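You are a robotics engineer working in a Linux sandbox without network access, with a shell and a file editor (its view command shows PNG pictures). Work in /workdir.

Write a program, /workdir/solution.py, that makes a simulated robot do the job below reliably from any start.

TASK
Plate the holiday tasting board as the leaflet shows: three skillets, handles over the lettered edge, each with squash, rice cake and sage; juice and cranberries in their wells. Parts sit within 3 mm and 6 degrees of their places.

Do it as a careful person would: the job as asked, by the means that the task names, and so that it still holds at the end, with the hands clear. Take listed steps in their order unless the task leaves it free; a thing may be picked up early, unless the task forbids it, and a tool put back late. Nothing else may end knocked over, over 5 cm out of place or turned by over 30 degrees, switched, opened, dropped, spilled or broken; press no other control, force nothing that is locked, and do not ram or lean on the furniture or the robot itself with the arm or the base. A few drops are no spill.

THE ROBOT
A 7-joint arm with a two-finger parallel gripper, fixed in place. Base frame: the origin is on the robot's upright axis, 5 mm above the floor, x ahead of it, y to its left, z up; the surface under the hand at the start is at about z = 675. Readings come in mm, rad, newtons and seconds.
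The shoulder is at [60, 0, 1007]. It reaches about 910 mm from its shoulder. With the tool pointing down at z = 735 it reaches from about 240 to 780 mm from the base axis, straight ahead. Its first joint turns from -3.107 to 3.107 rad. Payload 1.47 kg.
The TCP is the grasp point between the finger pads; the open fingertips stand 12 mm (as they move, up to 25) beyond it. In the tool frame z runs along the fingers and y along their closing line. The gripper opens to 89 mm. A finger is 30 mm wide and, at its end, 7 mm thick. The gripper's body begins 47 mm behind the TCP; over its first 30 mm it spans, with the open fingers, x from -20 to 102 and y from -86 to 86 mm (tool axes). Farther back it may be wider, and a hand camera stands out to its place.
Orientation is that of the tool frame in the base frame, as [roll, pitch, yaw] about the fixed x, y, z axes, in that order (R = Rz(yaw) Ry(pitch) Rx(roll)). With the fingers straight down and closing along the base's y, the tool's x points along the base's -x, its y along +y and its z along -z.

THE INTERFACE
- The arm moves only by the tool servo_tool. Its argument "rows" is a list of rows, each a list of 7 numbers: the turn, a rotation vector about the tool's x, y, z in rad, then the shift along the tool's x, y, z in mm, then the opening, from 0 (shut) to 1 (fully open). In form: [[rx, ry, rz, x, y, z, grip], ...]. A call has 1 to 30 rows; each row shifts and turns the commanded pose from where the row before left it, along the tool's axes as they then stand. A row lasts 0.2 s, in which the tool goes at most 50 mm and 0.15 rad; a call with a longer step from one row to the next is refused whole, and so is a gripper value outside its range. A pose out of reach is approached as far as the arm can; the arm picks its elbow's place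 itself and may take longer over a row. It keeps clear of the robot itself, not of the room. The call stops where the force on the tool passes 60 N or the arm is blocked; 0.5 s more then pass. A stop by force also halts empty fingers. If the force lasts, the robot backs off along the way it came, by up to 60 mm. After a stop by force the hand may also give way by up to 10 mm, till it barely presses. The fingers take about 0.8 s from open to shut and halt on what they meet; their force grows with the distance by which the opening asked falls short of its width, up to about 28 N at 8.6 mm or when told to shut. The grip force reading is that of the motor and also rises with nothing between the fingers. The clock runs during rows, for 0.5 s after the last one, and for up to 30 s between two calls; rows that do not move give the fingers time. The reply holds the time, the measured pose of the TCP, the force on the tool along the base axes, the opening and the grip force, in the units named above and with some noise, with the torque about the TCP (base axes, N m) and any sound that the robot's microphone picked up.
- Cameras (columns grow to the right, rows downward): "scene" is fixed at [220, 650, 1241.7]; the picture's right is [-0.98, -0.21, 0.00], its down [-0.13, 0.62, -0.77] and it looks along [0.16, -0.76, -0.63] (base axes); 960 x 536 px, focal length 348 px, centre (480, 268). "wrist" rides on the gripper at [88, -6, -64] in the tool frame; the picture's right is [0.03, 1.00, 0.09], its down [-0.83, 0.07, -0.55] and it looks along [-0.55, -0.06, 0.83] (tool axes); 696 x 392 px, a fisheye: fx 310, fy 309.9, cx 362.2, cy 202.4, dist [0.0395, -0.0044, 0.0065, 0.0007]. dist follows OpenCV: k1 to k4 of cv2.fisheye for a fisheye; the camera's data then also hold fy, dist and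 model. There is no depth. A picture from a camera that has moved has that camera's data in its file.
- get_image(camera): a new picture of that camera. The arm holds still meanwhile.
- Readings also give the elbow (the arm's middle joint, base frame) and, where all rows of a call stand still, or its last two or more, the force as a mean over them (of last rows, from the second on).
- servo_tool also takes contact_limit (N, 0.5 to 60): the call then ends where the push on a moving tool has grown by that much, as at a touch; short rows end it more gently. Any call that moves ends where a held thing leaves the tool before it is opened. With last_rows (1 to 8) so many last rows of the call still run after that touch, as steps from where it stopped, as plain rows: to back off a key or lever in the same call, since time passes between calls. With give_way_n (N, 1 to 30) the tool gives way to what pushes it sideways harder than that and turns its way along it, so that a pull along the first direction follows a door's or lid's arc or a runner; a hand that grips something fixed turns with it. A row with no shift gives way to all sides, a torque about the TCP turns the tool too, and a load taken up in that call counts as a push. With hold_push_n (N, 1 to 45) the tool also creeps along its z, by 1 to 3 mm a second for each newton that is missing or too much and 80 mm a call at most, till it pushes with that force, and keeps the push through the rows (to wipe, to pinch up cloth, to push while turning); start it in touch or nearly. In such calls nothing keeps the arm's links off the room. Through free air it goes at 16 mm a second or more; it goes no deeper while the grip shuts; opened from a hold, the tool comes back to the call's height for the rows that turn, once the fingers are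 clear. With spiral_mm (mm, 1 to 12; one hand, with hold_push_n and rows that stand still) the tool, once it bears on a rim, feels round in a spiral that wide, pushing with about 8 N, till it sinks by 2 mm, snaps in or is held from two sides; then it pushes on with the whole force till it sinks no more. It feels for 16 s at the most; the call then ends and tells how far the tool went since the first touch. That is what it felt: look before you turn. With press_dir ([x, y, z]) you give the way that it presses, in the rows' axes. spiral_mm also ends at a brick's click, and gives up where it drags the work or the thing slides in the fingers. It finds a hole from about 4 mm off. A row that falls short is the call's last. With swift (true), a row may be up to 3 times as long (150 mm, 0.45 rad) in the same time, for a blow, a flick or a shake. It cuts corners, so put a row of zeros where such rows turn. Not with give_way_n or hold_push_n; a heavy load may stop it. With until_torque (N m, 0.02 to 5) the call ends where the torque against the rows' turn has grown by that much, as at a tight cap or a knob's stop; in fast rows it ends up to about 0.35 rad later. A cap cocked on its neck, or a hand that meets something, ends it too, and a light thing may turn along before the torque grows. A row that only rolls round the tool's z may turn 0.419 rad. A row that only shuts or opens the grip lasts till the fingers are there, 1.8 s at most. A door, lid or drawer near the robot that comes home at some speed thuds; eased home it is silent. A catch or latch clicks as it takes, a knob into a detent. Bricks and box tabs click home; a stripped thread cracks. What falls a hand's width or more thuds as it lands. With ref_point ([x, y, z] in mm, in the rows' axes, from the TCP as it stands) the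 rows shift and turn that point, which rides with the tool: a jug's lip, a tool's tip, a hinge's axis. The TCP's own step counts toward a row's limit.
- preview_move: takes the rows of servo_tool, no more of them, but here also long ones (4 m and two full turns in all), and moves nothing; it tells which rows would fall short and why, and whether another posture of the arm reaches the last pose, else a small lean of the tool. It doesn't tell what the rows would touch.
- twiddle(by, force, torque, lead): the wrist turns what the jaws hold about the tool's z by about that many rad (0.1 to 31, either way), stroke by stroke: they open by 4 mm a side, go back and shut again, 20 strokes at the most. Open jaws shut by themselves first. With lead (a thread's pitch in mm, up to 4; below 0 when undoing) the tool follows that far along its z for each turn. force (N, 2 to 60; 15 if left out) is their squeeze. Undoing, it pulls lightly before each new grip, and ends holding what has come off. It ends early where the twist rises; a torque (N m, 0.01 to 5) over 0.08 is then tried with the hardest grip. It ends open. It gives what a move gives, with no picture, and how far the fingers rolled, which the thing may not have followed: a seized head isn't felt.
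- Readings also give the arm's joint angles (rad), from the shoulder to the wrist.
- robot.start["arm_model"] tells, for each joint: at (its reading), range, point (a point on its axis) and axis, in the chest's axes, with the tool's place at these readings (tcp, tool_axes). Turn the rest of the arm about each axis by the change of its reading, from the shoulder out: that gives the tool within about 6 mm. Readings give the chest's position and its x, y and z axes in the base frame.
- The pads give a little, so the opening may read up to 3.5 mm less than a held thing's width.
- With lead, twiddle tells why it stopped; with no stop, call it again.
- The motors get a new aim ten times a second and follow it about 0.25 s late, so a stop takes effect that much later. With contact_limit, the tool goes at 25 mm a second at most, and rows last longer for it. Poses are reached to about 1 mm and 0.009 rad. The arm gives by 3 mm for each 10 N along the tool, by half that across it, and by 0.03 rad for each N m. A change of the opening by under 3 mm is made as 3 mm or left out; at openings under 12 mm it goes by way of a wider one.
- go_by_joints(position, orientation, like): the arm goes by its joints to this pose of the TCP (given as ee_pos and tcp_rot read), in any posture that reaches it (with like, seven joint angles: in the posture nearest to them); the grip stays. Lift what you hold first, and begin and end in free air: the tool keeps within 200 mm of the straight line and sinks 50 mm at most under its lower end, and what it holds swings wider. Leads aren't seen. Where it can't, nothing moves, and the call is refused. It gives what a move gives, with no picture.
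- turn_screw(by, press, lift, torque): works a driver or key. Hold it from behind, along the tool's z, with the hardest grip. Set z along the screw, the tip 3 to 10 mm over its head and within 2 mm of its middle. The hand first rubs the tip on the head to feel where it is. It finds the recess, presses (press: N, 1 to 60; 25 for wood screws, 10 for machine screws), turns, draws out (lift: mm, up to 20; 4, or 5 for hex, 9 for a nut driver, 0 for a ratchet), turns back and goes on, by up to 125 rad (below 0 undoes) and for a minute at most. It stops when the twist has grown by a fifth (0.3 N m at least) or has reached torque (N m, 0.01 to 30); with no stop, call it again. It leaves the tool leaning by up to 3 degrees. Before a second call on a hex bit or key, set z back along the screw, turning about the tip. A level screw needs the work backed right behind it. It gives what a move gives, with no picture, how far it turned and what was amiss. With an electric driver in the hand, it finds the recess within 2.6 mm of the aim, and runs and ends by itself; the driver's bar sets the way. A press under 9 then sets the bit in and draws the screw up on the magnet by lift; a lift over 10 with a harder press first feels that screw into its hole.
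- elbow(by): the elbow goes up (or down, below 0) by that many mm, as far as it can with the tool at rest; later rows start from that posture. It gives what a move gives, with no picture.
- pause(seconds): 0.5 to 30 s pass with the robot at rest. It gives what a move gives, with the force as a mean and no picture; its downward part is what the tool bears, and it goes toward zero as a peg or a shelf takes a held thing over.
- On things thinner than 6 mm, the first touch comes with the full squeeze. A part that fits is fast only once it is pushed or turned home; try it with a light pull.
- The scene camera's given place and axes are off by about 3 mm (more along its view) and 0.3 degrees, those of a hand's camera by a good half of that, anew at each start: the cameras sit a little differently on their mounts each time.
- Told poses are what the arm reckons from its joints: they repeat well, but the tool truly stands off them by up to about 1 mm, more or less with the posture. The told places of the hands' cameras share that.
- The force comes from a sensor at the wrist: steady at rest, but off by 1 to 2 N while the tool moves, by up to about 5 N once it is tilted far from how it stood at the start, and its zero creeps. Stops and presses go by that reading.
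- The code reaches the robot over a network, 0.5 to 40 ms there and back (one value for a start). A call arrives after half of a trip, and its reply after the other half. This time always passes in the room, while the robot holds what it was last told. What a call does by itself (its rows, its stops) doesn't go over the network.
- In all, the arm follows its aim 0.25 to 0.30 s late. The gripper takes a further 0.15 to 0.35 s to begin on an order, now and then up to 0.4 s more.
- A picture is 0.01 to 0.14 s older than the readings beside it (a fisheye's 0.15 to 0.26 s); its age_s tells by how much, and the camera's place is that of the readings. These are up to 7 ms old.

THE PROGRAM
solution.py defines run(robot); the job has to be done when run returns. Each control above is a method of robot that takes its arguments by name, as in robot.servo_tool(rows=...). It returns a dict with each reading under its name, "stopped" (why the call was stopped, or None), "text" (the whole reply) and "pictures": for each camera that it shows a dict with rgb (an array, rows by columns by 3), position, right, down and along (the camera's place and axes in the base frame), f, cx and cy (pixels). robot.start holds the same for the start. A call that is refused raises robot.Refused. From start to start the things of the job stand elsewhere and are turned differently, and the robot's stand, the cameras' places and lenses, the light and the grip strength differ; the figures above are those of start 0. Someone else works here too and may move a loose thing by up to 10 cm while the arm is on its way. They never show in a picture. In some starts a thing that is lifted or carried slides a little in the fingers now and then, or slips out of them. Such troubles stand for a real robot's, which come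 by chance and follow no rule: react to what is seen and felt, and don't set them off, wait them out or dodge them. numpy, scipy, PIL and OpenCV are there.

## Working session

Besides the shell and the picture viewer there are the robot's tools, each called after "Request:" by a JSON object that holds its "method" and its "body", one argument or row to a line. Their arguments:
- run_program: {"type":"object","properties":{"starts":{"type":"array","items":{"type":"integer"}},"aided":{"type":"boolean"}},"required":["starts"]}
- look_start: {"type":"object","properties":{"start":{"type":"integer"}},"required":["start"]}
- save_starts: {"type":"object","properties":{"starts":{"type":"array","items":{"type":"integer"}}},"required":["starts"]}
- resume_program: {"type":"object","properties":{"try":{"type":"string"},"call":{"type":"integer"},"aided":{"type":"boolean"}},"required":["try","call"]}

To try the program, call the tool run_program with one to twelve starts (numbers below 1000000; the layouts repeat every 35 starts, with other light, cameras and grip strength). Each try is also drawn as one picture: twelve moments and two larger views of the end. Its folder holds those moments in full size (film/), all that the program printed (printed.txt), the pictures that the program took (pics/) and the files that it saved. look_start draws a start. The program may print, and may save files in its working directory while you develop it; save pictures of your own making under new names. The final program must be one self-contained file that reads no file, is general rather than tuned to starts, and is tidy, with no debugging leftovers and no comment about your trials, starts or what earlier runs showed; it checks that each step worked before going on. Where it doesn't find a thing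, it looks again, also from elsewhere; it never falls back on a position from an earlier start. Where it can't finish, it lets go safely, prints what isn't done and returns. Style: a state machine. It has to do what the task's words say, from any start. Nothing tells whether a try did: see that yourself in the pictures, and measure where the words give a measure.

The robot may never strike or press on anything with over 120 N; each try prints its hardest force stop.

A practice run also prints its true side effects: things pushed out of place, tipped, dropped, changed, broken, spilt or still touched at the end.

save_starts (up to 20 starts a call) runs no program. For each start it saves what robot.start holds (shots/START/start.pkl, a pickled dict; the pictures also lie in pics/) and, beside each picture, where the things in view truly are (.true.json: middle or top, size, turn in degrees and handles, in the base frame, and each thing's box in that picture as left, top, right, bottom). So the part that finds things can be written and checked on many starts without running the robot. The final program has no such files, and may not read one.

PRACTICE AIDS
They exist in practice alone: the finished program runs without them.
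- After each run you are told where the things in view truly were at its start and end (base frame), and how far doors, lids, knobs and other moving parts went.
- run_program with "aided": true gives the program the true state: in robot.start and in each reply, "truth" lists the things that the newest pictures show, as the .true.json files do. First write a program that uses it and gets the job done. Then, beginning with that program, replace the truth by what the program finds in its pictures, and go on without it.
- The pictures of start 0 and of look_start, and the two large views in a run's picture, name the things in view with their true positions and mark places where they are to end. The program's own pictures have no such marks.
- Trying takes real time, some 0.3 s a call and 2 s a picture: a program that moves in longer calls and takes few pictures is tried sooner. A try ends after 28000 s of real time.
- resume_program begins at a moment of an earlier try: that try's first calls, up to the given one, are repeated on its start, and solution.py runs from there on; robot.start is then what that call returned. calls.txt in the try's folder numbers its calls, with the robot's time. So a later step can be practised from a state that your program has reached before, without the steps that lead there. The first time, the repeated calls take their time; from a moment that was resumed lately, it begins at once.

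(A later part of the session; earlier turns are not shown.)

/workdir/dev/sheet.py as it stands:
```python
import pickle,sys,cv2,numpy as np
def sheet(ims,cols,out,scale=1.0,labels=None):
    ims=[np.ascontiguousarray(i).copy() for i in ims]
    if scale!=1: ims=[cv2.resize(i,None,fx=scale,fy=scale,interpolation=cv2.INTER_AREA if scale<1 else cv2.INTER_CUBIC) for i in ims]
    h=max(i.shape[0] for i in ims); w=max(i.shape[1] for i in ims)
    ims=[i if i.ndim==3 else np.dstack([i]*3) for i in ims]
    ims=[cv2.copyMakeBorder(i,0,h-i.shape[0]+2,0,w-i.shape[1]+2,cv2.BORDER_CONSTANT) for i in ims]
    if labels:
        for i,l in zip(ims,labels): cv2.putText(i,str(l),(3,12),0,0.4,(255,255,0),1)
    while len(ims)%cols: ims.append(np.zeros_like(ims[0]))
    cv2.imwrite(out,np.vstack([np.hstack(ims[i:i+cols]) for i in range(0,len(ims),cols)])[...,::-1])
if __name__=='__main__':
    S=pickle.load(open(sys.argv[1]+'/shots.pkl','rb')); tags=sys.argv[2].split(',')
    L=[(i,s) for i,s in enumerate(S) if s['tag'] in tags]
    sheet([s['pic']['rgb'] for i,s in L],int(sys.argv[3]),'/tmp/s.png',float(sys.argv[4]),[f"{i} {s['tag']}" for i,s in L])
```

View /workdir/runs/065_start313/film.png

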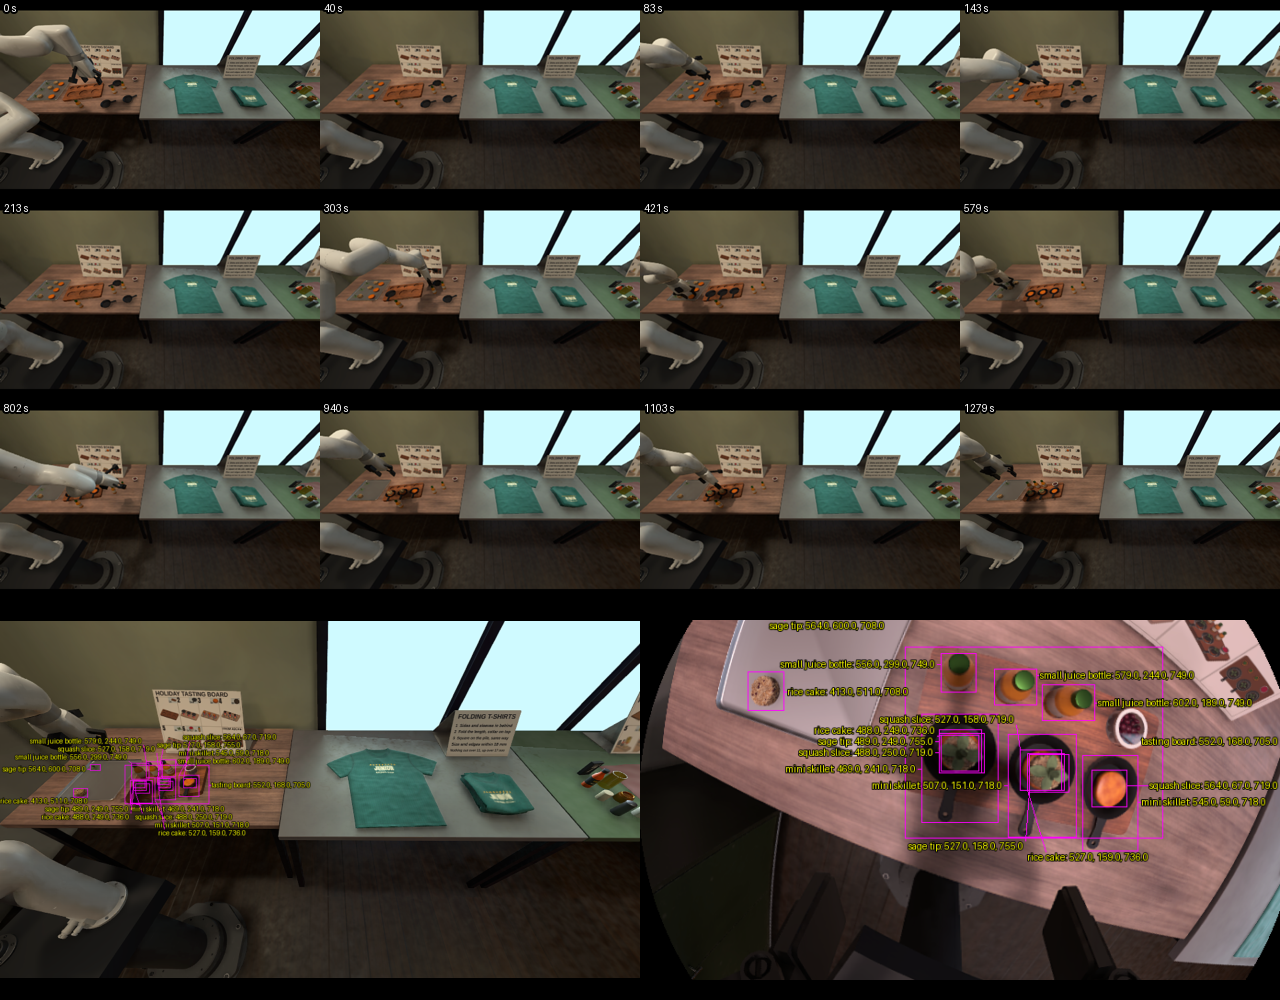

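```bash
cd /workdir && cat src/c_vision.py
```

```text
# ------------------------------------------------------------------------------------ seeing
# A colour is (light, red, yellow): the logs of the brightness, of red / green and of green / blue.

CHANNEL_WEIGHTS = np.float32([1.0, 3.0, 1.5])
ANY_CHANGE, LIGHTER, LESS_BLUE = np.array([[0, 0, 0], [1, 0, 0], [-1, 1 / 3, 2 / 3]])
FAINT_EDGE, PLAIN_EDGE = 0.025, 0.12  # changes of colour in a mm
FIELD_OF_VIEW = np.radians(61)


class View:
    """One picture of the hand's camera; hidden lists the point sets that stand in its way."""

    def __init__(self, picture, mount, hidden):
        axes = np.column_stack([picture["right"], picture["down"], picture["along"]])
        self.told = Pose(picture["position"], Rotation.from_matrix(axes).as_matrix())
        self.pose = self.told @ mount
        self.focal = np.float32([picture["f"], picture["fy"]])
        self.centre = np.float32([picture["cx"], picture["cy"]])
        self.lens = np.float32([*picture["dist"][::-1], 1.0])
        r, g, b = cv2.split(np.log(blur(picture["rgb"], 0.7) + 8))
        self.colour = cv2.merge([(r + g + b) / 3, r - g, g - b])
        self.clear = np.zeros_like(r)
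        rim = np.sin(FIELD_OF_VIEW) * circle(48) + np.cos(FIELD_OF_VIEW) * UP
        for points, value in [(self.pose @ rim, 1.0)] + [(points, 0.0) for points in hidden]:
            cv2.fillConvexPoly(self.clear, cv2.convexHull(np.int32(self.project(points))), value)
        self.clear = cv2.erode(self.clear, np.ones((9, 9)))

    def project(self, points):
        ray = np.float32(points - self.pose.p) @ np.float32(self.pose.R)
        aside = np.hypot(ray[..., 0], ray[..., 1]) + 1e-6
        angle = np.minimum(np.arctan2(aside, ray[..., 2]), 1.3)
        stretch = angle * np.polyval(self.lens, angle ** 2) / aside
        return self.centre + self.focal * ray[..., :2] * stretch[..., None]

    def sample(self, points, *layers):
        """What the layers hold where a table of points shows in the picture."""
        pixels = self.project(points)
        return [cv2.remap(layer, pixels, None, cv2.INTER_LINEAR) for layer in layers]

    def shows(self, points):
        return self.sample(points[None], self.clear)[0][0] > 0.99

    @cached_property
    def grain(self):
        detail = blur(self.colour[..., 0], 1.0) - blur(self.colour[..., 0], 4.0)
        return self.clear * detail / np.sqrt(blur(detail ** 2, 6.0) + 0.01 ** 2)


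def blur(image, sigma):
    return cv2.GaussianBlur(np.float32(image), (0, 0), sigma)


def square(centre, half, step):
    line = np.arange(-half, half + step / 2, step)
    return centre + grid(line, line, [0]).reshape(len(line), len(line), 3)


@dataclass
class Outline:
    """Points on a thing's edges, with level normals that point outward."""
    points: np.ndarray
    normals: np.ndarray
    changes: np.ndarray  # how the colour changes on the way out

    def __add__(self, other):
        return Outline(np.vstack([self.points, other.points]), np.vstack([self.normals, other.normals]),
                       np.vstack([self.changes, other.changes]))

    def at(self, pose):
        return Outline(pose @ self.points, self.normals @ pose.R.T, self.changes)


def ring_outline(centre, radius, count=60, change=ANY_CHANGE):
    return Outline(centre + radius * circle(count), circle(count), np.tile(change, (count, 1)))


def line_outline(corners, z, spacing):
    """Along corners that run anticlockwise round the thing."""
    corners = np.array(corners, float)
    run = np.r_[0, np.cumsum(norm(np.diff(corners, axis=0)))]
    stops = np.linspace(0, run[-1], round(run[-1] / spacing) + 1)
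    points = np.column_stack([np.interp(stops, run, axis) for axis in corners.T] + [0 * stops + z])
    normals = np.cross(np.gradient(points, axis=0), UP)
    return Outline(points, normals / norm(normals)[:, None], np.zeros_like(points))


def tongue_outline(half_widths, yaw, z, spacing):
    """A leaf or handle that points along yaw, from its half-widths at some distances."""
    corners = [(d, -w) for d, w in half_widths] + list(half_widths[-2::-1])
    return line_outline(corners, z, spacing).at(spin(yaw))


def scaled(outlines, scale):
    whole = sum(outlines[1:], outlines[0])
    return Outline(whole.points * scale, whole.normals, whole.changes)


def board_outline(wide):
    outlines = [ring_outline([x, y, 0], r, round(2 * r), LIGHTER) for x, y, r in WELLS]
    x, y = BOARD_HALF
    for side in (1, -1):
        outlines.append(line_outline(side * np.array([(15 - x, -y), (x - 15, -y)]), 0, 5))
        outlines.append(line_outline(side * np.array([(x, 15 - y), (x, y - 15)]), 0, 5))
    return scaled(outlines, wide)


def part_outline(kind, scale, eye=1e6 * UP, change=ANY_CHANGE):
    """The edges that a part shows to an eye at this place of the part's own frame."""
    if kind is SAGE:
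        return scaled([tongue_outline(length * np.array(SAGE_LEAF), i * np.pi / 2, SAGE_LEAF_HEIGHT, 1.5)
                       for i, length in enumerate(2 * SAGE_LEAF_LENGTHS)], scale)
    if kind.standing:
        side = [((z - kind.radius) * scale[2], r * scale[0])
                for r, z in [(0, 0), *kind.standing.profile, (0, kind.standing.height)]]
        return tongue_outline(side, 0.0, kind.height / 2 * scale[0], 2.5)
    radii, heights = np.array(kind.profile[-2:] if kind is BOTTLE else kind.profile).T
    eye, normals = eye / scale, circle(60)
    widest = ((radii - (normals @ eye)[:, None]) / (eye[2] - heights)).argmax(axis=1)
    points = radii[widest, None] * normals + heights[widest, None] * UP
    outlines = [Outline(points, normals, np.tile(change, (len(points), 1)))]
    if kind is SKILLET:
        outlines.append(tongue_outline(SKILLET_HANDLE, -np.pi / 2, 20.5, 2.0))
    if kind is POT:
        outlines.append(ring_outline(kind.height * UP, POT_WINDOW))
    return scaled(outlines, scale)


class Patch:
    """A level square of the workplace, as the views together show it from above.

    Edges are kept as complex numbers with twice the angle of their normals, so that light-dark
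    and dark-light count alike; a clear edge has a length near 1.
    """

    def __init__(self, views, centre, half, step):
        self.step = step
        self.points = square(centre, half, step)
        size = len(self.points)
        self.colour = np.zeros((size, size, 3), np.float32)
        self.edges = np.zeros((size, size), np.complex64)
        weights = np.full((size, size), 1e-9, np.float32)
        for view in views:
            reach = 1.6 * (view.pose.p[2] - centre[2])
            low, high = (np.clip(self.cell(view.pose.p + d), 0, size) for d in (-reach, reach))
            window = np.s_[low[1]:high[1], low[0]:high[0]]
            if min(high - low) < 5:
                continue
            colour, clear = view.sample(self.points[window], view.colour, view.clear)
            sight = view.pose.p - self.points[window]
            weight = cv2.erode(np.floor(clear + 0.01), np.ones((7, 7))) * np.float32(
                (sight[..., 2] / norm(sight)) ** 4 * (300 / norm(sight)) ** 2)
            along_y, along_x = np.gradient(blur(colour, 0.8) * CHANNEL_WEIGHTS, axis=(0, 1))
            slopes = (along_x + 1j * along_y) ** 2
            self.edges[window] += weight * slopes.sum(axis=2) / (np.abs(slopes).sum(axis=2) + 0.05 ** 2)
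            self.colour[window] += weight[..., None] * colour
            weights[window] += weight
        self.colour /= weights[..., None]
        self.edges /= weights
        self.seen = weights > 1e-3

    def cell(self, points):
        """Column and row."""
        return np.rint((points[..., :2] - self.points[0, 0, :2]) / self.step).astype(int)

    def lookup(self, layer, points):
        cells = np.clip(self.cell(points), 0, len(layer) - 1)
        return layer[cells[..., 1], cells[..., 0]]

    def response(self, outline):
        """For each cell: how well the edges follow the outline when it is centred there."""
        half = int(norm(outline.points[:, :2]).max() / self.step) + 3
        kernel = np.zeros((2 * half + 1, 2 * half + 1), np.complex64)
        column, row = np.rint(outline.points[:, :2] / self.step).astype(int).T + half
        np.add.at(kernel, (row, column), (outline.normals @ [1, 1j, 0]) ** 2 / len(row))
        return sum(cv2.filter2D(np.float32(part(self.edges)), -1, np.float32(part(kernel)),
                                borderType=cv2.BORDER_CONSTANT) for part in (np.real, np.imag))

    def peaks(self, response, least, count):
        tops = (response > least) & (response == ndimage.maximum_filter(response, int(20 / self.step)))
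        return self.points[tops][np.argsort(-response[tops])[:count]]

    def best_match(self, outline, centres, yaws):
        """The score and pose, out of these centres and yaws, at which the outline fits best."""
        best = (-1.0, None)
        for yaw in yaws:
            turned = outline.at(spin(yaw))
            edges = self.lookup(self.edges, centres[:, None] + turned.points)
            scores = (edges * (turned.normals @ [1, -1j, 0]) ** 2).real.mean(axis=1)
            if scores.max() > best[0]:
                best = (scores.max(), upright(centres[scores.argmax()], yaw))
        return best


def trace(view, outline, reach, faintest=FAINT_EDGE):
    """Looks across the outline for the true edge: which points have one, and the rays to them."""
    offsets = np.arange(-reach - 2, reach + 2.01, 0.125)
    lines = outline.points[:, None] + offsets[:, None] * outline.normals[:, None]
    colour, clear = view.sample(lines, view.colour, view.clear)
    slopes = ndimage.gaussian_filter(colour, (0.8, 4, 0), order=(0, 1, 0)) / 0.125
    strength = np.where(outline.changes.any(axis=1, keepdims=True),
                        (slopes * outline.changes[:, None]).sum(axis=2), norm(slopes * CHANNEL_WEIGHTS))
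    tops = (strength == ndimage.maximum_filter1d(strength, 5)) & (np.abs(offsets) <= reach)
    strength = tops * strength * (1 - 0.5 * (offsets / reach) ** 2)
    found = (clear.min(axis=1) > 0.99) & (strength.max(axis=1) > faintest)
    return found, view.pose.inverse() @ lines[found, strength.argmax(axis=1)[found]]


def misfit(camera, outline, found, rays):
    """How far outside the outline the traced rays pass."""
    points, rays = outline.points[found], rays @ camera.R.T
    hits = camera.p + rays * ((points - camera.p)[:, 2] / rays[:, 2])[:, None]
    return ((hits - points) * outline.normals[found]).sum(axis=1)


def fit_outline(view, outline, pose, *, reach=3.5, uneven=0.0, faintest=FAINT_EDGE, fewest=40,
                true_size=False, turn=spin):
    """Shifts and turns the pose till the outline lies on the view's edges.

    Returns the pose, and the share of the outline's visible points, counted as fewest at least,
    that then lie on an edge.
    """
    def moved(x):
        return pose @ Pose([x[0], x[1], 0]) @ turn(x[2] / 50)

    def misfits(x):
        return misfit(view.pose, outline.at(moved(x)), *traced) - (0 if true_size else x[3])

    x = np.zeros(4)
    for within in (reach, 2.0, 1.5):
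        traced = trace(view, outline.at(moved(x)), max(within, 1.5 + uneven), faintest)
        x = least_squares(lambda x: np.r_[misfits(x), [0.1, 0.1, 0.1, 1.0] * x], x,
                          loss="cauchy", f_scale=within / 4 + 1.5 * uneven).x
    visible = view.shows(moved(x) @ outline.points).sum()
    return moved(x), (np.abs(misfits(x)) < 0.7 + 0.6 * uneven).sum() / max(visible, fewest)


def pair_sum(layers):
    """The sum of the products of each layer with each other one."""
    return (np.sum(layers, axis=0) ** 2 - np.square(layers).sum(axis=0)).sum()


def find_table(views):
    """The height of the table's top: there the views agree best on the wood's grain."""
    points = square(np.mean([view.pose.p for view in views], axis=0), 480, 8)

    def agreement(depth):
        return pair_sum([view.sample(points - depth * UP, view.grain) for view in views])

    return points[0, 0, 2] - max(np.arange(230, 600, 2.0), key=agreement)


def find_board(views, near, half, wides):
    """The best match for the board's wells and edges: score, pose and width factor."""
    patch = Patch(views, near, half, 2.0)
    rims = [patch.response(ring_outline(0 * UP, wide * radius))
            for wide in wides[::3] for radius in (SKILLET_WELLS[0][2], SKILLET.radius)]
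    centres = patch.peaks(np.max(rims, axis=0), -1.0, 14)
    matches = []
    for wide in wides:
        for x, y, _ in SKILLET_WELLS:
            from_well = Pose([-x * wide, -y * wide, 0])
            score, pose = patch.best_match(board_outline(wide).at(from_well), centres,
                                           np.radians(np.arange(0, 360, 1.5)))
            matches.append((score, pose @ from_well, wide))
    return max(matches, key=lambda match: match[0])


def covered(view, world, parts, growth):
    """Marks the pixels that these parts cover."""
    marks = np.zeros_like(view.clear)
    for part in parts:
        for shape in part_shapes(world, part.kind):
            pixels = view.project(part.pose @ (shape * growth))
            cv2.fillConvexPoly(marks, cv2.convexHull(np.int32(pixels)), 1.0)
    return marks


def bare_board_outline(view, world, centre, radius):
    """The board's edges round a point that stand out in this view and are not behind parts."""
    resting = [part for part in world.parts if not (part.held or part.lost)]
    cover = covered(view, world, resting, [1.2, 1.2, 1.05])
    outline = board_outline(world.wide)
    edges = outline.at(world.board)
    side_shows = ((view.pose.p - edges.points) * edges.normals).sum(axis=1) > 0
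    kept = ((view.sample(edges.points[None], cover)[0][0] < 0.5)
            & (norm(edges.points - centre) < radius) & (outline.changes.any(axis=1) | ~side_shows))
    return Outline(outline.points[kept], outline.normals[kept], outline.changes[kept])


def measure_board(view, world, point, radius):
    """The board's pose by its edges round this point; None if it is seen not to be there."""
    outline = bare_board_outline(view, world, point, radius)
    if view.shows(world.board @ outline.points).sum() < 15:
        return world.board
    frame = Pose(point, world.board.R)
    from_frame = frame.inverse() @ world.board
    seen, share = fit_outline(view, outline.at(from_frame), frame, reach=2.0, fewest=15, true_size=True)
    return seen @ from_frame if share > 0.45 and apart(seen, frame) < 3 else None


def find_moved_board(view, world):
    """The board's pose, if the view shows it within a hand's width of where it was."""
    patch = Patch([view], world.board.p, 360, 2.0)
    pose, outline = world.board, bare_board_outline(view, world, world.board.p, np.inf)
    for half, step, turns in ((132, 3.0, np.arange(-60, 61, 1.5)), (4, 1.0, np.arange(-2, 2.1, 0.5))):
        score, pose = patch.best_match(outline, square(pose.p, half, step).reshape(-1, 3),
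                                       pose.yaw + np.radians(turns))
    return fit_outline(view, outline, pose)[0] if score > 0.35 else None


def calibrate(views, board, wide, height_known):
    """Fits the board's pose and size, and how the camera sits on its mount, to the board's edges.

    Also returns the median misfit in the view that fits worst.
    """
    unit = board_outline(1.0)
    stiffness = np.r_[0, 0, 1e3 * height_known, 0, 0, np.full(6, 0.1), 1, 1]

    def unpack(x):
        return (upright(board.p + x[:3] * [1, 1, not height_known], board.yaw + x[3] / 150),
                wide + x[4] / 150, Pose(x[5:8], Rotation.from_rotvec(x[8:11] / 500).as_matrix()))

    def misfits(x):
        pose, size, mount = unpack(x)
        outline = scaled([unit], size).at(pose)
        growth = np.where(unit.changes.any(axis=1), x[11], x[12])
        return [misfit(view.told @ mount, outline, found, rays) - growth[found]
                for view, (found, rays) in zip(views, traces)]

    x = np.zeros(13)
    for reach in (8.0, 5.0, 3.0, 2.0, 1.5):
        pose, size, _ = unpack(x)
        traces = [trace(view, scaled([unit], size).at(pose), reach) for view in views]
        x = least_squares(lambda x: np.concatenate(misfits(x) + [stiffness * x]), x,
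                          loss="cauchy", f_scale=reach / 5).x
        for view in views:
            view.pose = view.told @ unpack(x)[2]
    return (*unpack(x), max(np.median(np.abs(np.r_[values, 9.0])) for values in misfits(x)))


def whiteness(colour):
    return colour @ np.float32([1, -3, -3])


def paper_edges(views, centre):
    """Lines beyond this point with wood before them and white behind: (score, pose, length)."""
    patch = Patch(views, centre + 5 * UP, 560, 4.0)
    white = np.where(patch.seen, whiteness(patch.colour), np.nan)
    points = square(0 * UP, 500, 4.0)[:, 140:235]
    matches = []
    for yaw in azimuth(centre) + np.radians(np.arange(-75, 76, 1.5)):
        turned = upright(centre, yaw) @ points
        values = patch.lookup(white, turned)
        steps = np.nan_to_num(np.tanh(np.maximum(values[:, 4:] - values[:, :-4], 0) / 0.5))
        for cells in range(86, 124, 3):
            kernel = np.r_[-np.ones(12), np.ones(cells), -np.ones(12)] / cells
            scores = ndimage.correlate1d(steps, kernel, axis=0, mode="constant")
            best, rows = scores.max(axis=0), scores.argmax(axis=0)
            matches += [(best[column], upright(turned[rows[column], column + 2], yaw), 4.0 * cells)
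                        for column in np.flatnonzero(best == ndimage.maximum_filter1d(best, 21))]
    return sorted(matches, key=lambda match: -match[0])


def find_leaflet(views, world):
    """Its pose and width: over its lower edge the views agree on what the sloping face shows."""
    face = grid(np.linspace(0.05, 0.7, 40), np.linspace(-0.47, 0.47, 90), [0]).reshape(90, 40, 3)
    face = face @ [[LEAFLET_DEPTH, 0, LEAFLET_HEIGHT], [0, 1, 0], [0, 0, 0]]

    def agreement(points):
        grain, clear = zip(*[view.sample(points, view.grain, view.clear) for view in views])
        return pair_sum(grain) / (pair_sum(clear) + 500)

    matches = []
    for score, pose, width in paper_edges(views, world.board.at_height(world.table).p):
        if len(matches) < 10 and all(abs((other.inverse() @ pose.p)[0]) > 25
                                     or abs(wrap(other.yaw - pose.yaw)) > 0.3 for _, other, _ in matches):
            score += max(agreement(pose @ (width * face - [nearer, 0, 0])) for nearer in (0, 3, 6, 9))
            matches.append((score, pose, width))
    return max(matches, key=lambda match: match[0])[1:]


def looks_like(kind, patch, pose, scale):
    """Whether the colours at this pose, and round it, are those of such a part."""
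    def colours(points):
        return patch.lookup(patch.colour, pose @ (scale[2 if kind.standing else 0] * points))

    if kind.standing is BOTTLE:
        cap, juice = (np.median(colours([x, 0, 0] + 3 * circle(8)), axis=0) for x in (37, 17))
        return cap[1] < -0.1 and juice[1] > cap[1] + 0.3 and juice[2] > 0.35
    if kind is SAGE:
        inside = np.vstack([radius * circle(4) for radius in (10, 12, 14, 16)])
    elif kind is POT:
        inside = (POT_WINDOW + kind.radius) / 2 * circle(24)
    else:
        inside = np.vstack([share * kind.profile[-1][0] * circle(16) for share in (0.4, 0.6, 0.8)])
    colour = np.median(colours(inside), axis=0)
    _, red, yellow = colour
    contrast = colour - colours(((kind.standing or kind).radius + 7) * circle(32))
    if kind is SKILLET:
        return abs(red) < 0.21 and yellow < 0.16 and np.percentile(contrast[:, 0], 35) < -0.2
    if kind is SQUASH:
        return red > -0.03 and red + 0.4 * yellow > 0.25 and np.median(contrast @ [0, 1, 1]) > 0.25
    if RICE in (kind, kind.standing):
        return (-0.04 < red < 0.38 and 0.1 < yellow < 0.8
                and np.median(norm(contrast * CHANNEL_WEIGHTS)) > 0.15)
    if kind is SAGE:
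        return -0.3 < red < 0.08 and yellow > 0.04 and np.median(contrast @ [0, -2, 1]) > 0.1
    if kind is POT:
        return red < 0.25 and yellow < 0.3 and np.median(whiteness(contrast)) > 0.2
    return red < -0.08 and yellow > 0.1 and np.median(contrast[:, 1]) < -0.2


def find_parts(views, kind, scale, foot, half, step, sure=np.inf):
    """Parts of this kind that stand near the point foot and as high: (score, pose), best first.

    An outline whose score is over sure counts whatever its colours, which glare can wash out.
    """
    outline = part_outline(kind, scale)
    face = outline.points[:, 2].mean()
    patch = Patch(views, foot + face * UP, half, step)
    if kind is SAGE or kind.standing:
        shapes = [outline.at(spin(yaw)) for yaw in np.arange(0, kind.period, 0.15)]
    else:
        shapes = [ring_outline(0 * UP, kind.radius * scale[0]) if kind is SKILLET else outline]
    yaws = np.arange(0, kind.period or 0.01, np.radians(2))
    found = []
    for point in patch.peaks(np.max([patch.response(shape) for shape in shapes], axis=0), 0.4, 60):
        score, pose = patch.best_match(outline, square(point, step, step).reshape(-1, 3), yaws)
        if span(pose.p) < FARTHEST and (score > sure or looks_like(kind, patch, pose, scale)):
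            found.append((score, pose.at_height(foot[2])))
    return sorted(found, key=lambda match: -match[0])


def measure_part(view, kind, scale, pose, stacked=False, faintest=FAINT_EDGE):
    """The exact pose of a part that is roughly at this one, and how well its outline fits."""
    fits, slanting = [], apart(view.pose, pose) > (view.pose.p - pose.p)[2]
    for turn in (0, np.pi / 2) if kind is SAGE else (0,):
        guess = pose @ spin(turn)
        outline = part_outline(kind, scale, guess.inverse() @ view.pose.p,
                               LESS_BLUE if stacked and kind is RICE else ANY_CHANGE)
        fits.append(fit_outline(view, outline, guess, uneven=1.0 * (slanting or kind in (SQUASH, RICE)),
                                faintest=faintest, turn=spin if kind.period else lambda _: Pose()))
    return max(fits, key=lambda fit: fit[1])


def handle_as_seen(view, scale, pose):
    """A skillet's pose, turned on the spot to where its handle shows: its rim fits at any turn."""
    outline = part_outline(SKILLET, scale)
    rim = pose.p + outline.points[:, 2].mean() * UP
    _, seen = Patch([view], rim, 120, 1.0).best_match(outline, square(rim, 2, 1).reshape(-1, 3),
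                                                      np.radians(np.arange(360)))
    return upright(pose.p, seen.yaw)


def triangulate(views, kind, scale, pose):
    """The pose of a part whose height is only roughly known: where the views' sights of it cross."""
    face = part_outline(kind, scale).points[:, 2].mean() * UP
    pull, total = 1e-3 * np.eye(3), 1e-3 * (pose.p + face)
    for view in views:
        if apart(view.pose, pose) < 1.3 * (view.pose.p - pose.p - face)[2]:
            seen, share = measure_part(view, kind, scale, pose)
            sight = seen.p + face - view.pose.p
            across = (np.eye(3) - np.outer(sight, sight) / (sight @ sight)) * (share > 0.55)
            pull, total = pull + across, total + across @ view.pose.p
    return Pose(np.linalg.solve(pull, total) - face, pose.R)


def measure_tall(views, board, wide):
    """The height factor of the things, from how far the bottles' caps stand over the board."""
    def bottles(tall):
        return tall, find_parts(views, BOTTLE, np.array([wide, wide, tall]),
                                board.p - BOARD_THICKNESS * tall * UP, 760, 2.0)[:3]

    tall, found = max((bottles(tall) for tall in np.arange(0.84, 1.2, 0.04)),
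                      key=lambda option: sum(score for score, _ in option[1]) - abs(option[0] - 1) / 1e3)
    scale = np.array([wide, wide, tall])
    rises = [triangulate(views, BOTTLE, scale, triangulate(views, BOTTLE, scale, pose)).p[2] - pose.p[2]
             for _, pose in found]
    return tall + np.median(rises or [0.0]) / (BOTTLE.height - 6 - BOARD_THICKNESS)


def is_grainy(view, points):
    """Tells a rice cake's face from a squash's, which is smoother and yellower."""
    light, _, yellow = view.sample(points[None], view.colour)[0][0].T
    return np.median(np.abs(np.diff(light))) > 0.05 * np.median(yellow)


def find_stray(views, world, part, near, half, spacing):
    """The kind and rough pose in which a lost part is seen, on the table or on top of anything."""
    standing = part.kind.standing or part.kind
    beneath = STACK[:STACK.index(standing)] if standing.food else []
    others = [other for other in world.parts if not (other is part or other.lost or other.kind in beneath)]
    covers = [covered(view, world, others, 1.0) for view in views]

    def is_another(kind, pose):
        points = pose @ (part_outline(kind, world.scale).points * [0.7, 0.7, 1])
        shown = [(view, cover) for view, cover in zip(views, covers) if view.shows(points).mean() > 0.5]
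        return (any(view.sample(points[None], cover)[0].mean() > 0.7 for view, cover in shown)
                or standing is RICE and not any(is_grainy(view, points) for view, _ in shown))

    levels = [(standing, height) for height in np.arange(world.table + 1, world.board.p[2] + 38, spacing)]
    if standing in FALLEN:
        levels += [(FALLEN[standing], height) for height in (world.ground(standing), world.board.p[2])]
    matches = []
    for kind, height in levels:
        for score, pose in find_parts(views, kind, world.scale, near.at_height(height).p, half, 2.0):
            rise = height - min(world.supports(kind, pose.p))
            score -= apart(pose, near) / 4000 + max(0.0, rise) / 250
            if score > 0.4 and -spacing < rise < (8 if kind.standing else 35) and not is_another(kind, pose):
                matches.append((score, kind, pose))
    return max(matches, key=lambda match: match[0])[1:] if matches else None


def measure_stray(views, world, kind, pose):
    """The exact pose of a part from several close views: level, unless it plainly lies otherwise."""
    middle = Pose(part_outline(kind, world.scale).points.mean(axis=0))

    def fit(start, lean, may_lean):
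        def moved(x):
            step = Pose(x[:3], Rotation.from_rotvec(x[3:6] / 25).as_matrix())
            return start @ middle @ step @ middle.inverse()

        def misfits(x):
            return np.concatenate([misfit(view.pose, outline.at(moved(x * free)), *traced) - x[6]
                                   for view, outline, traced in zip(views, outlines, traces)])

        free = np.array([1, 1, may_lean, may_lean, may_lean, kind.period > 0, 1])
        x = np.r_[0 * UP, 25 * lean, 0]
        for softness in (2.0, 1.0, 0.7):
            outlines = [part_outline(kind, world.scale, moved(x).inverse() @ view.pose.p) for view in views]
            traces = [trace(view, outline.at(moved(x)), 5.0, PLAIN_EDGE / 2)
                      for view, outline in zip(views, outlines)]
            x = free * least_squares(lambda x: np.r_[misfits(x), 0.1 * x, x[6]], x,
                                     loss="soft_l1", f_scale=softness).x
        return np.exp(-misfits(x) ** 2 / 2).sum(), moved(x)

    score, level = max((fit(pose.at_height(z), 0 * UP, False) for z in world.supports(kind, pose.p)),
                       key=lambda option: option[0])
    if kind.standing or kind is BOTTLE:
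        return level
    other_score, aslant = max((fit(pose, lean, True) for lean in [0 * UP, *0.35 * circle(4)]),
                              key=lambda option: option[0])
    nearly_level = kind.food and aslant.tilt < 0.19 and abs(aslant.p[2] - level.p[2]) < 5.5
    return level if nearly_level or other_score < 1.1 * score else aslant


def swung(skillet_tool, angle):
    """How a skillet moves, in its own frame, when it swings down by this angle in the fingers."""
    pads = skillet_tool @ [-10, 0, tip_length(18) - 6]
    axis = np.cross(pads, UP)
    return Pose(pads, Rotation.from_rotvec(angle * axis / norm(axis)).as_matrix()) @ Pose(-pads)


def measure_held_skillet(view, scale, hand, tool):
    """The tool's true pose in the frame of a skillet that may have slid or sagged; None if unseen."""
    pose = hand @ tool.inverse()
    outline = part_outline(SKILLET, scale, pose.inverse() @ view.pose.p)
    fits = [fit_outline(view, outline, pose @ swung(tool, angle), faintest=PLAIN_EDGE,
                        true_size=True, turn=partial(swung, tool))
            for angle in np.radians([0, 4, 8, 12, 16])]
    pose, share = max(fits, key=lambda fit: fit[1])
    return pose.inverse() @ hand if share > 0.45 else None
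```

```bash
cd /workdir && sed -n 1,380p src/e_job.py
```

```text
# --------------------------------------------------------------------------------------- job

SWEEP_STEP, SWEEP_LIMIT = np.radians(15), np.radians(105)
FAR_STATIONS, NEAR_STATIONS = [(530, 0.75)], [(410, 0.42), (320, 0.3)]  # distance and pitch
ANGLE_TOLERANCE = np.radians(3.5)
LIMIT, ANGLE_LIMIT = 2.8, np.radians(5)
SLIGHT_SAG, MOST_SAG = np.radians(4), np.radians(18)
MOST_TRIES, MOST_SETBACKS = 10, 40


class State(Enum):
    SURVEY = auto()
    CALIBRATE = auto()
    TAKE_STOCK = auto()
    CHOOSE = auto()
    LOOK = auto()
    SEARCH = auto()
    LOCATE = auto()
    GRASP = auto()
    CARRY = auto()
    FIND_BOARD = auto()
    SET_DOWN = auto()
    SET_ASIDE = auto()
    CHECK = auto()
    REVIEW = auto()
    INSPECT = auto()
    DONE = auto()


class Job:
    """The state machine: each state is the method of its name, and returns the next state."""

    def __init__(self, robot):
        self.robot = robot
        self.arm = Arm(robot)
        self.world = World()
        self.home = self.arm.pose
        self.world.table = self.home.p[2] - 200
        self.mount = Pose()    # how the camera sits off its told pose
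        self.sweep_views = {}
        self.sweeps = 0
        self.part = None       # the part in work, with its well and plan
        self.well = None
        self.plan = None
        self.board_in_doubt = False
        self.board_just_found = False
        self.inspections = 0
        self.setbacks = 0

    def run(self):
        state = State.SURVEY
        while state is not State.DONE and self.setbacks < MOST_SETBACKS:
            try:
                state = getattr(self, state.name.lower())()
            except (Setback, ValueError, self.robot.Refused) as setback:
                print(f"{state.name}: {setback}")
                state = self.recover(state)
        self.finish()

    # ---- moving and looking

    @property
    def holding(self):
        return self.part is not None and self.part.held

    def carried_points(self):
        """The hand and what it holds, in the tool frame."""
        tool, held = self.plan.hold.tool, part_points(self.world, self.part.kind)
        angles = (0.7, 1.4) if self.part.dangles else ()
        held = np.vstack([held] + [swung(tool, angle) @ held for angle in angles])
        return np.vstack([hand_points(self.arm.opening), tool.inverse() @ held])

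    def rest_pose(self, angle):
        return tool_pose(polar(450, angle, self.world.table + 260), angle, 0.2)

    def travel(self, goal, settle=0):
        """Takes the empty hand to the goal."""
        arm, obstacles = self.arm, self.world.obstacles()
        points = hand_points(arm.asked_opening)
        way = route(arm.aim, goal, points, obstacles)
        if arm.twisted and norm(goal.p - arm.aim.p) > 200 or not arm.can_reach(way):
            clear = polar(min(span(arm.aim.p), 490), azimuth(arm.aim.p), self.world.table + 230)
            arm.move(route(arm.aim, Pose(clear, arm.aim.R), points, obstacles))
            arm.raise_elbow(self.rest_pose(azimuth(goal.p)))
            way = route(arm.aim, goal, points, obstacles)
        if not arm.move(way, settle=settle):
            raise Setback(f"the hand did not get there: {arm.stopped or 'it fell short'}")

    def move_held(self, waypoints, step):
        arm, name = self.arm, self.part.kind.name
        arrived = arm.move(waypoints, step=step, settle=2)
        if not self.has_hold():
            raise Setback(f"the {name} has slipped out of the fingers")
        if not arrived:
            raise Setback(f"the {name} did not get there: {arm.stopped or 'the arm fell short'}")

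    def picture(self, of_held=False):
        hidden = hand_shapes(self.arm.opening)
        if self.holding and not of_held:
            hidden += [self.plan.hold.tool.inverse() @ (1.1 * shape)
                       for shape in part_shapes(self.world, self.part.kind)]
        return View(self.robot.get_image(camera="wrist")["pictures"]["wrist"], self.mount,
                    [self.arm.pose @ points for points in hidden])

    def look_at(self, point, distance, yaw):
        points = np.vstack([hand_points(self.arm.asked_opening), hand_points(FULL_OPENING)])
        self.travel(viewpoint(point, distance, yaw, points, self.world.obstacles()), settle=2)
        if self.arm.asked_opening < FULL_OPENING:
            self.arm.set_opening(FULL_OPENING)
        return self.picture()

    def look_at_part(self, kind, pose, yaw):
        return self.look_at(self.world.middle(kind, pose), 180 if kind.food else 230, yaw)

    def look_round(self, point, spread, distance):
        """Views from either side of the point and from beyond it."""
        angle, views = azimuth(point), []
        for turn in (-1.6, 0, 1.6):
            try:
                views.append(self.look_at(point + spread * heading(angle + turn), distance, angle))
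            except Setback as setback:
                print(f"A view is left out: {setback}")
        return views

    def sweep(self, middle, half_angle):
        """Adds views on a zigzag round the base, and returns them all.

        A sweep that starts afresh looks from far where the one before looked from near.
        """
        self.sweeps += not self.sweep_views
        ends = np.clip(middle + np.radians([-half_angle, half_angle]), -SWEEP_LIMIT, SWEEP_LIMIT)
        low, high = np.rint(ends / SWEEP_STEP).astype(int)
        stations = [(step * SWEEP_STEP, *station) for step in range(low, high + 1)
                    for station in (FAR_STATIONS if (step + self.sweeps) % 2 else NEAR_STATIONS)]
        if azimuth(self.arm.pose.p) > middle:
            stations.reverse()
        self.arm.set_opening(FULL_OPENING)
        for angle, distance, pitch in [station for station in stations if station not in self.sweep_views]:
            try:
                self.travel(tool_pose(polar(distance, angle, self.world.table + 230), angle, pitch), settle=2)
                self.sweep_views[angle, distance, pitch] = self.picture()
            except Setback as setback:
                print(f"A view is left out: {setback}")
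        return list(self.sweep_views.values())

    # ---- finding out what is where

    def survey(self):
        world, angle = self.world, azimuth(self.home.p)
        world.table, world.board = self.home.p[2] - 230, None
        self.sweep_views = {}
        self.arm.raise_elbow(self.rest_pose(angle))
        for half_angle in (45, 75, 120):
            views = self.sweep(angle, half_angle)
            table = find_table(views)
            score, board, wide = find_board(views, polar(300, angle, table + 20), 760,
                                            np.arange(0.86, 1.22, 0.02))
            if score > 0.4:
                world.table, world.board, world.wide = table, board, wide
                return State.CALIBRATE
        raise Setback("the board is not to be seen")

    def calibrate(self):
        world = self.world
        views = [view for view in self.sweep(azimuth(world.board.p), 55)
                 if view.shows(world.board @ board_outline(world.wide).points).mean() > 0.5
                 and norm((view.pose.p - world.board.p)[:2]) < 250]
        views += [self.look_at(world.board.p, 300, azimuth(world.board.p) + turn) for turn in (-2, 0, 2)]
        world.board, world.wide, self.mount, worst = calibrate(views, world.board, world.wide, False)
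        if worst > 0.6:
            raise Setback("the views of the board do not agree")
        between_wells = world.board @ (world.wide * np.array([48.0, 22.0, 0.0]))
        height = self.feel_height(between_wells, 30)
        seen = find_moved_board(self.look_at(world.board.p, 300, azimuth(world.board.p)), world)
        if height is None or seen is None or apart(seen, world.board) > 4:
            raise Setback("the board is no longer where it was seen")
        board = world.board.at_height(height)
        world.board, world.wide, self.mount, _ = calibrate(views, board, world.wide, True)
        for view in self.sweep_views.values():
            view.pose = view.told @ self.mount
        return State.TAKE_STOCK

    def feel_height(self, spot, margin):
        """The height of a surface near this spot, by a light touch; None if nothing is felt."""
        arm = self.arm
        arm.set_opening(18.0)
        yaw = azimuth(spot) + wrap(self.world.board.yaw - azimuth(spot), np.pi)
        touching = tool_pose(spot + tip_length(arm.opening) * UP, yaw)
        self.travel(touching.shifted(margin * UP), settle=1)
        for step, back in ((1.5, 3.0), (0.6, 60.0)):
            touched = not arm.move([touching.shifted(-margin / 2 * UP)], step=step, touch=2)
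            height = arm.pose.p[2]
            arm.move([touching.at_height(height + back)], settle=1)
        return height - tip_length(arm.opening) if touched else None

    def take_stock(self):
        world = self.world
        for half_angle in (55, 85, 110):
            views = self.sweep(azimuth(world.board.p), half_angle)
            world.tall = measure_tall(views, world.board, world.wide)
            world.table = world.board.p[2] - BOARD_THICKNESS * world.tall
            world.leaflet, world.leaflet_width = find_leaflet(views, world)
            self.list_parts(views)
            if len(world.parts) == sum(len(kind.wells) for kind in KINDS):
                break
            self.sweep_views = {}
        world.tray_spots = [part.pose.p for part in world.parts if part.kind.food]
        world.table_spots = [part.pose.p for part in world.parts if not part.kind.food]
        world.parts += [Part(kind, Pose(SHOULDER), lost=True)
                        for kind in KINDS for _ in kind.wells[len(world.of_kind(kind)):]]
        return State.CHOOSE

    def list_parts(self, views):
        """The best matches have the first claim to a spot; the food lies together on the tray."""
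        world, matches = self.world, []
        for kind in KINDS:
            ground = world.board.at_height(world.ground(kind)).p
            matches += [(score, kind, pose)
                        for score, pose in find_parts(views, kind, world.scale, ground, 760, 2.0)]
        world.parts = []
        for score, kind, pose in sorted(matches, key=lambda match: -match[0]):
            food = [apart(part.pose, pose) for part in world.parts if part.kind.food and kind.food]
            if (score > 0.55 and len(world.of_kind(kind)) < len(kind.wells)
                    and min(food, default=0) < 230
                    and world.obstacles().clearance(pose @ np.array([10 * UP])) > 5):
                world.parts.append(Part(kind, pose))

    def choose(self):
        """Clears what lies astray, then takes up the first open place in the leaflet's order."""
        if self.board_in_doubt:
            return State.FIND_BOARD
        strays = [(part, None) for part in self.world.parts
                  if self.world.is_astray(part) and best_plan(self.world, part, None)]
        places = [self.tasks(kind, well) for kind in KINDS for well in range(len(kind.wells))]
        for tasks in [strays] + places:
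            tasks = [task for task in tasks if task[0].tries < MOST_TRIES]
            if tasks:
                self.part, self.well = min(tasks, key=lambda task: self.effort(*task))
                return State.SEARCH if self.part.lost else State.LOOK
        self.part = None
        return State.INSPECT

    def tasks(self, kind, well):
        """The moves, as (part, well), of which any one is the next step toward filling this place."""
        world = self.world
        layers = STACK if kind in STACK else [kind]
        below, above = layers[:layers.index(kind)], layers[layers.index(kind) + 1:]
        if world.is_filled(kind, well) or not all(world.is_filled(k, well) for k in below):
            return []
        on_top = [world.at_well(k, well) for k in above if world.at_well(k, well)]
        if on_top:
            return [(on_top[-1], None)]
        if world.at_well(kind, well):
            return [(world.at_well(kind, well), well)]
        in_the_way = [part for part in world.parts if world.is_astray(part)
                      and apart(part.pose, world.place(kind, well)) < part.kind.radius + kind.radius]
        return [(part, well) for part in in_the_way or world.parts if part.kind is kind and part.well is None]

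    def effort(self, part, well):
        if part.lost:
            return 200
        plan = best_plan(self.world, part, well)
        return (100 if plan is None else plan.cost) + span(part.pose.p) / 500 + 2 * part.tries

    def make_plan(self):
        """Straight to the well if that is easy enough, else by way of a free place."""
        direct = None if self.well is None else best_plan(self.world, self.part, self.well)
        if direct is not None and direct.cost < 12:
            return direct
        aside = best_plan(self.world, self.part, None)
        return aside if direct is None or aside is not None and aside.cost + 6 < direct.cost else direct

    def look(self):
        """Measures the part from close by, and notes what else has been moved."""
        part = self.part
        part.tries += 1
        plan = self.make_plan()
        expected = part.pose
        view = self.look_at_part(part.kind, expected, plan.pick.yaw if plan else azimuth(expected.p))
        self.note_moved_parts(view)
        if apart(part.pose, expected) > 25:
            return State.LOOK
        if not self.measure(view, part, 25):
            return State.SEARCH
        self.plan = self.make_plan()
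        if self.plan is None:
            raise Setback(f"there is no way to take the {part.kind.name}")
        return State.GRASP

    def measure(self, view, part, within):
        """Updates the part's pose, if the view shows it that near to where it is thought to be."""
        scale = self.world.scale
        for _, pose in find_parts([view], part.kind, scale, part.pose.p, within + 110, 1.0, sure=0.8):
            if apart(pose, part.pose) < within:
                guess = part.pose if part.pose.tilt > 0.01 else pose
                pose, share = measure_part(view, part.kind, scale, guess, part.well is not None)
                if share > 0.45:
                    part.pose = pose
                    return True
        return False

    def note_moved_parts(self, view):
        world = self.world
        for kind in KINDS:
            loose = [part for part in world.of_kind(kind) if part.well is None and not world.is_astray(part)]
            if not loose:
                continue
            ground = view.pose.at_height(world.ground(kind)).p
            found = find_parts([view], kind, world.scale, ground, 260, 1.5)
            for score, pose in found:
                missing = [part for part in loose if apart(part.pose, pose) < 130 and not part.lost
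                           and all(apart(part.pose, seen) > 10 for _, seen in found)]
                if (score > 0.72 and missing and not world.over_board(pose.p)
                        and all(apart(part.pose, pose) > 10 for part in world.parts)):
                    min(missing, key=lambda part: apart(part.pose, pose)).pose = pose

    def search(self):
        """Looks for the part round where it was last, then all over the table."""
        world, part = self.world, self.part
        print(f"SEARCH: looking for the {part.kind.name}")
        part.well, part.placed, part.lost = None, False, True
        last = polar(np.clip(span(part.pose.p), 300, FARTHEST - 100), azimuth(part.pose.p), world.table)
        found = find_stray(self.look_round(last, 70, 320), world, part, part.pose, 280, 7)
        if found is None:
            self.sweep_views = {}
            found = find_stray(self.sweep(azimuth(world.board.p), 85), world, part, world.board, 760, 11)
        if found is None:
            part.tries += 3
            return State.CHOOSE
        part.kind, part.pose = found
        part.lost = False
        return State.LOCATE

    def locate(self):
        """Measures a part that has been found again from three sides, for its height and slant."""
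        world, part = self.world, self.part
        views = self.look_round(world.middle(part.kind, part.pose), 85, 220)
        part.kind, pose = find_stray(views, world, part, part.pose, 110, 3) or (part.kind, part.pose)
        part.pose = measure_stray(views, world, part.kind, pose)
        return State.CHOOSE

    def find_board(self):
        """Measures anew where the board is: the mean of three views in a row that agree.

        Failing that, a sweep over the table tells where to look the next time.
        """
        world, agreeing = self.world, 0
        self.board_in_doubt = True
        for earlier_looks, turn in enumerate((-2, 0, 2, 1, -1, -2, 0, 2)):
            view = self.look_at(world.board.p, 330, azimuth(world.board.p) + turn)
            seen = measure_board(view, world, world.board.p, np.inf)
            agreeing = 0 if seen is None else agreeing + 1
            if agreeing:
                step = world.board.inverse() @ seen
                world.move_board(world.board @ upright(step.p / agreeing, step.yaw / agreeing), {})
            elif earlier_looks:
                world.move_board(find_moved_board(view, world) or world.board, {})
            if agreeing == 3:
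                self.board_in_doubt, self.board_just_found = False, True
                return State.CHOOSE
        self.sweep_views = {}
        score, board, _ = find_board(self.sweep(azimuth(world.board.p), 75), world.board.p, 600, [world.wide])
        if score > 0.25:
            world.move_board(board, {})
        raise Setback("the board is not near where it was")

    def look_at_well(self, part, yaw):
        """A view of a part at its well, brought into line with the board's edges round about."""
        world, well = self.world, part.kind.wells[part.well]
        for board_found_anew in (False, True):
            view = self.look_at_part(part.kind, part.pose, yaw)
            seen = measure_board(view, world, part.pose.p, 140)
            known = world.well_shifts.get(well, 0.0)
            change = (seen or world.board) @ world.board.inverse() @ part.pose.p - part.pose.p - known
            if board_found_anew or seen is not None and norm(change) < 1.6:
                world.move_board(world.board, {**world.well_shifts, well: known + change / 2})
                view.pose = view.pose.shifted(-change / 2)
                return view
```

```bash
cd /workdir/dev && cat lib.py t48.py && (time python3 verify.py 065)
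```

```text
import pickle,sys,time,glob
sys.path.insert(0,'/workdir/dev')
from sheet import sheet
for f in sorted(glob.glob('/workdir/src/*.py')): exec(compile(open(f).read(),f,'exec'))
np.set_printoptions(precision=2,suppress=True,linewidth=200)
NAMES={SKILLET:'skillet',SQUASH:'squash',RICE:'rice',SAGE:'sage',BOTTLE:'bottle',POT:'pot',FALLEN[BOTTLE]:'bottle',FALLEN[RICE]:'rice'}
def load(run):
    return pickle.load(open(f'/workdir/runs/{run}/shots.pkl','rb'))
def mkview(s,mount=Pose()):
    T=Pose(s['p'],s['R']); return View(s['pic'],mount,[T@h for h in hand_shapes(s['opening'])])
def truepose(k,t,wide):
    P=upright([*t['centre'][:2],t['foot_top_z'][0]+(0.8 if k is SAGE else 0)],np.radians(t['yaw']))
    return P@Pose([0,21.8*wide,0]) if k is SKILLET else P
def torgb(c):
    l,r,y=np.moveaxis(c,-1,0); g=l-(r-y)/3
    return np.clip(np.exp(np.stack([g+r,g,g-y],-1))-8,0,255).astype(np.uint8)
def state(s):
    """world and view of a logged shot"""
    w=s['world']; W=World(); P=lambda q:None if q is None else Pose(*q); K={k.name:k for k in KINDS+list(FALLEN.values())}; K={**K,'fallen bottle':FALLEN[BOTTLE]}
    W.__dict__.update(w,board=P(w['board']),leaflet=P(w['leaflet']),parts=[Part(K[n],P(p),well,placed,held) for n,p,well,placed,held in w['parts']])
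    return W,mkview(s,P(s['mount']))
def sweeps(sel=slice(None)):
    import os
    for f in sorted(glob.glob('/tmp/sw/*.pkl'))[sel]:
        sw,first=pickle.load(open(f,'rb')); W,_=state(first)
        yield os.path.basename(f)[:-4],W,[mkview(s,Pose(*first['mount'])) for s in sw],max((s['truth'] or [] for s in sw),key=len)
import sys
src=open('verify.py').read(); exec(src[:src.index('run=sys.argv[1]')])
def setup(run,s):
    b=[x for x in things(s) if 'board' in x['name']][0]; w0=max(b['size'][:2])/320
    S0=upright([*b['centre'][:2],b['foot_top_z'][1]],np.radians(b['yaw']))
    V=views(f'{run}_start{s}',slice(None)); names=sorted(int(f.split('/')[-1].split('_')[0]) for f in glob.glob(f'/workdir/runs/{run}_start{s}/pics/*_wrist.png'))
    use=[v for v in V[1:16] if v.shows(S0@board_outline(w0).points).mean()>0.5 and norm((v.pose.p-S0.p)[:2])<250]
    W=World(); W.board,W.wide,mount,_=calibrate(use,S0,w0,True); W.tall=[x for x in things(s) if 'bottle' in x['name']][0]['size'][2]/86; W.table=b['foot_top_z'][0]
    for v,n in zip(V,names): v.pose=v.told@mount; v.n=n
    return W,V
if __name__=='__main__':
  W,V=setup(sys.argv[1],int(sys.argv[2])); g=W.place(SKILLET,int(sys.argv[3])); ims=[];lab=[]
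  o=part_outline(SKILLET,W.scale)
  for v in V[18:]:
    if apart(v.pose,g)<130 and v.shows(g@o.points).mean()>0.8:
        patch=Patch([v],g.p+21*W.tall*UP,110,1.0); sc,p=patch.best_match(o,square(g.p,3,1).reshape(-1,3),g.yaw+np.radians(np.arange(-15,15.1,1)))
        if sc<0.5: continue
        q,sh=measure_part(v,SKILLET,W.scale,p.at_height(g.p[2]),True); q0,sh0=measure_part(v,SKILLET,W.scale,g,True)
        print(v.n,'%.1f deg (%.2f)'%(np.degrees(wrap(q.yaw-g.yaw)),sh),'[from nominal %.1f (%.2f)]'%(np.degrees(wrap(q0.yaw-g.yaw)),sh0),end='; ')
310 worst 1.8 mm 2.9 deg | yaw 174.09>174.08 (174) | skill 0.3 1.1 0.6 | juice 1.8 0.6 0.1 | squas 0.5 0.6 1.0 | rice  0.5 1.6 1.0 | sage 0.5 0.8 1.0 | pot 1.9 (0.98)
311 worst 2.0 mm 1.2 deg | yaw 98.88>98.84 (99) | skill 1.4 1.1 0.9 | juice 1.8 0.9 1.3 | squas 0.9 2.0 1.2 | rice  1.1 0.6 0.4 | sage 1.1 0.6 1.3 | pot 0.4 (0.96)
312 worst 1.5 mm 0.8 deg | yaw 104.77>104.76 (105) | skill 0.7 1.5 1.1 | juice 0.9 1.0 0.3 | squas 0.4 0.5 0.7 | rice  1.0 0.5 0.8 | sage 0.4 1.3 0.7 | pot 0.5 (0.90)
314 worst 2.4 mm 0.6 deg | yaw -74.57>-74.57 (-75) | skill 1.3 1.5 0.8 | juice 0.9 0.7 1.1 | squas 1.4 2.4 1.5 | rice  0.4 1.1 0.6 | sage 0.4 1.1 1.4 | pot 0.3 (0.92)
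315 worst 1.6 mm 1.8 deg | yaw 4.36>4.25 (4) | skill 0.7 0.8 0.9 | juice 0.7 1.2 1.3 | squas 0.5 1.6 0.6 | rice  1.5 0.7 0.4 | sage 1.1 1.6 1.1 | pot 0.9 (0.58)
316 worst 1.8 mm 0.1 deg | yaw -4.14>-4.11 (-4) | skill 0.5 0.8 1.2 | juice 1.3 1.1 0.7 | squas 1.7 0.7 0.4 | rice  1.0 0.4 1.8 | sage 1.0 1.2 1.2 | pot 1.1 (0.92)
317 worst 2.0 mm 0.5 deg | yaw 174.54>174.49 (175) | skill 1.5 2.0 1.4 | juice 0.7 1.0 0.5 | squas 1.9 1.6 0.5 | rice  1.3 1.4 0.6 | sage 0.9 1.6 0.6 | pot 0.2 (1.00)
318 worst 1.5 mm 1.7 deg | yaw 9.29>9.27 (9) | skill 1.0 1.0 1.5 | juice 1.0 0.9 0.7 | squas 1.4 1.1 1.1 | rice  0.9 0.4 1.3 | sage 0.9 1.4 0.9 | pot 1.3 (0.90)
319 worst 1.7 mm 0.1 deg | yaw -80.93>-80.95 (-81) | skill 1.1 0.6 0.5 | juice 0.2 0.5 1.7 | squas 1.2 0.8 1.1 | rice  1.2 0.8 0.6 | sage 0.3 0.3 1.1 | pot 0.2 (0.79)
real	0m7.190s
user	0m10.111s
sys	0m0.236s
```

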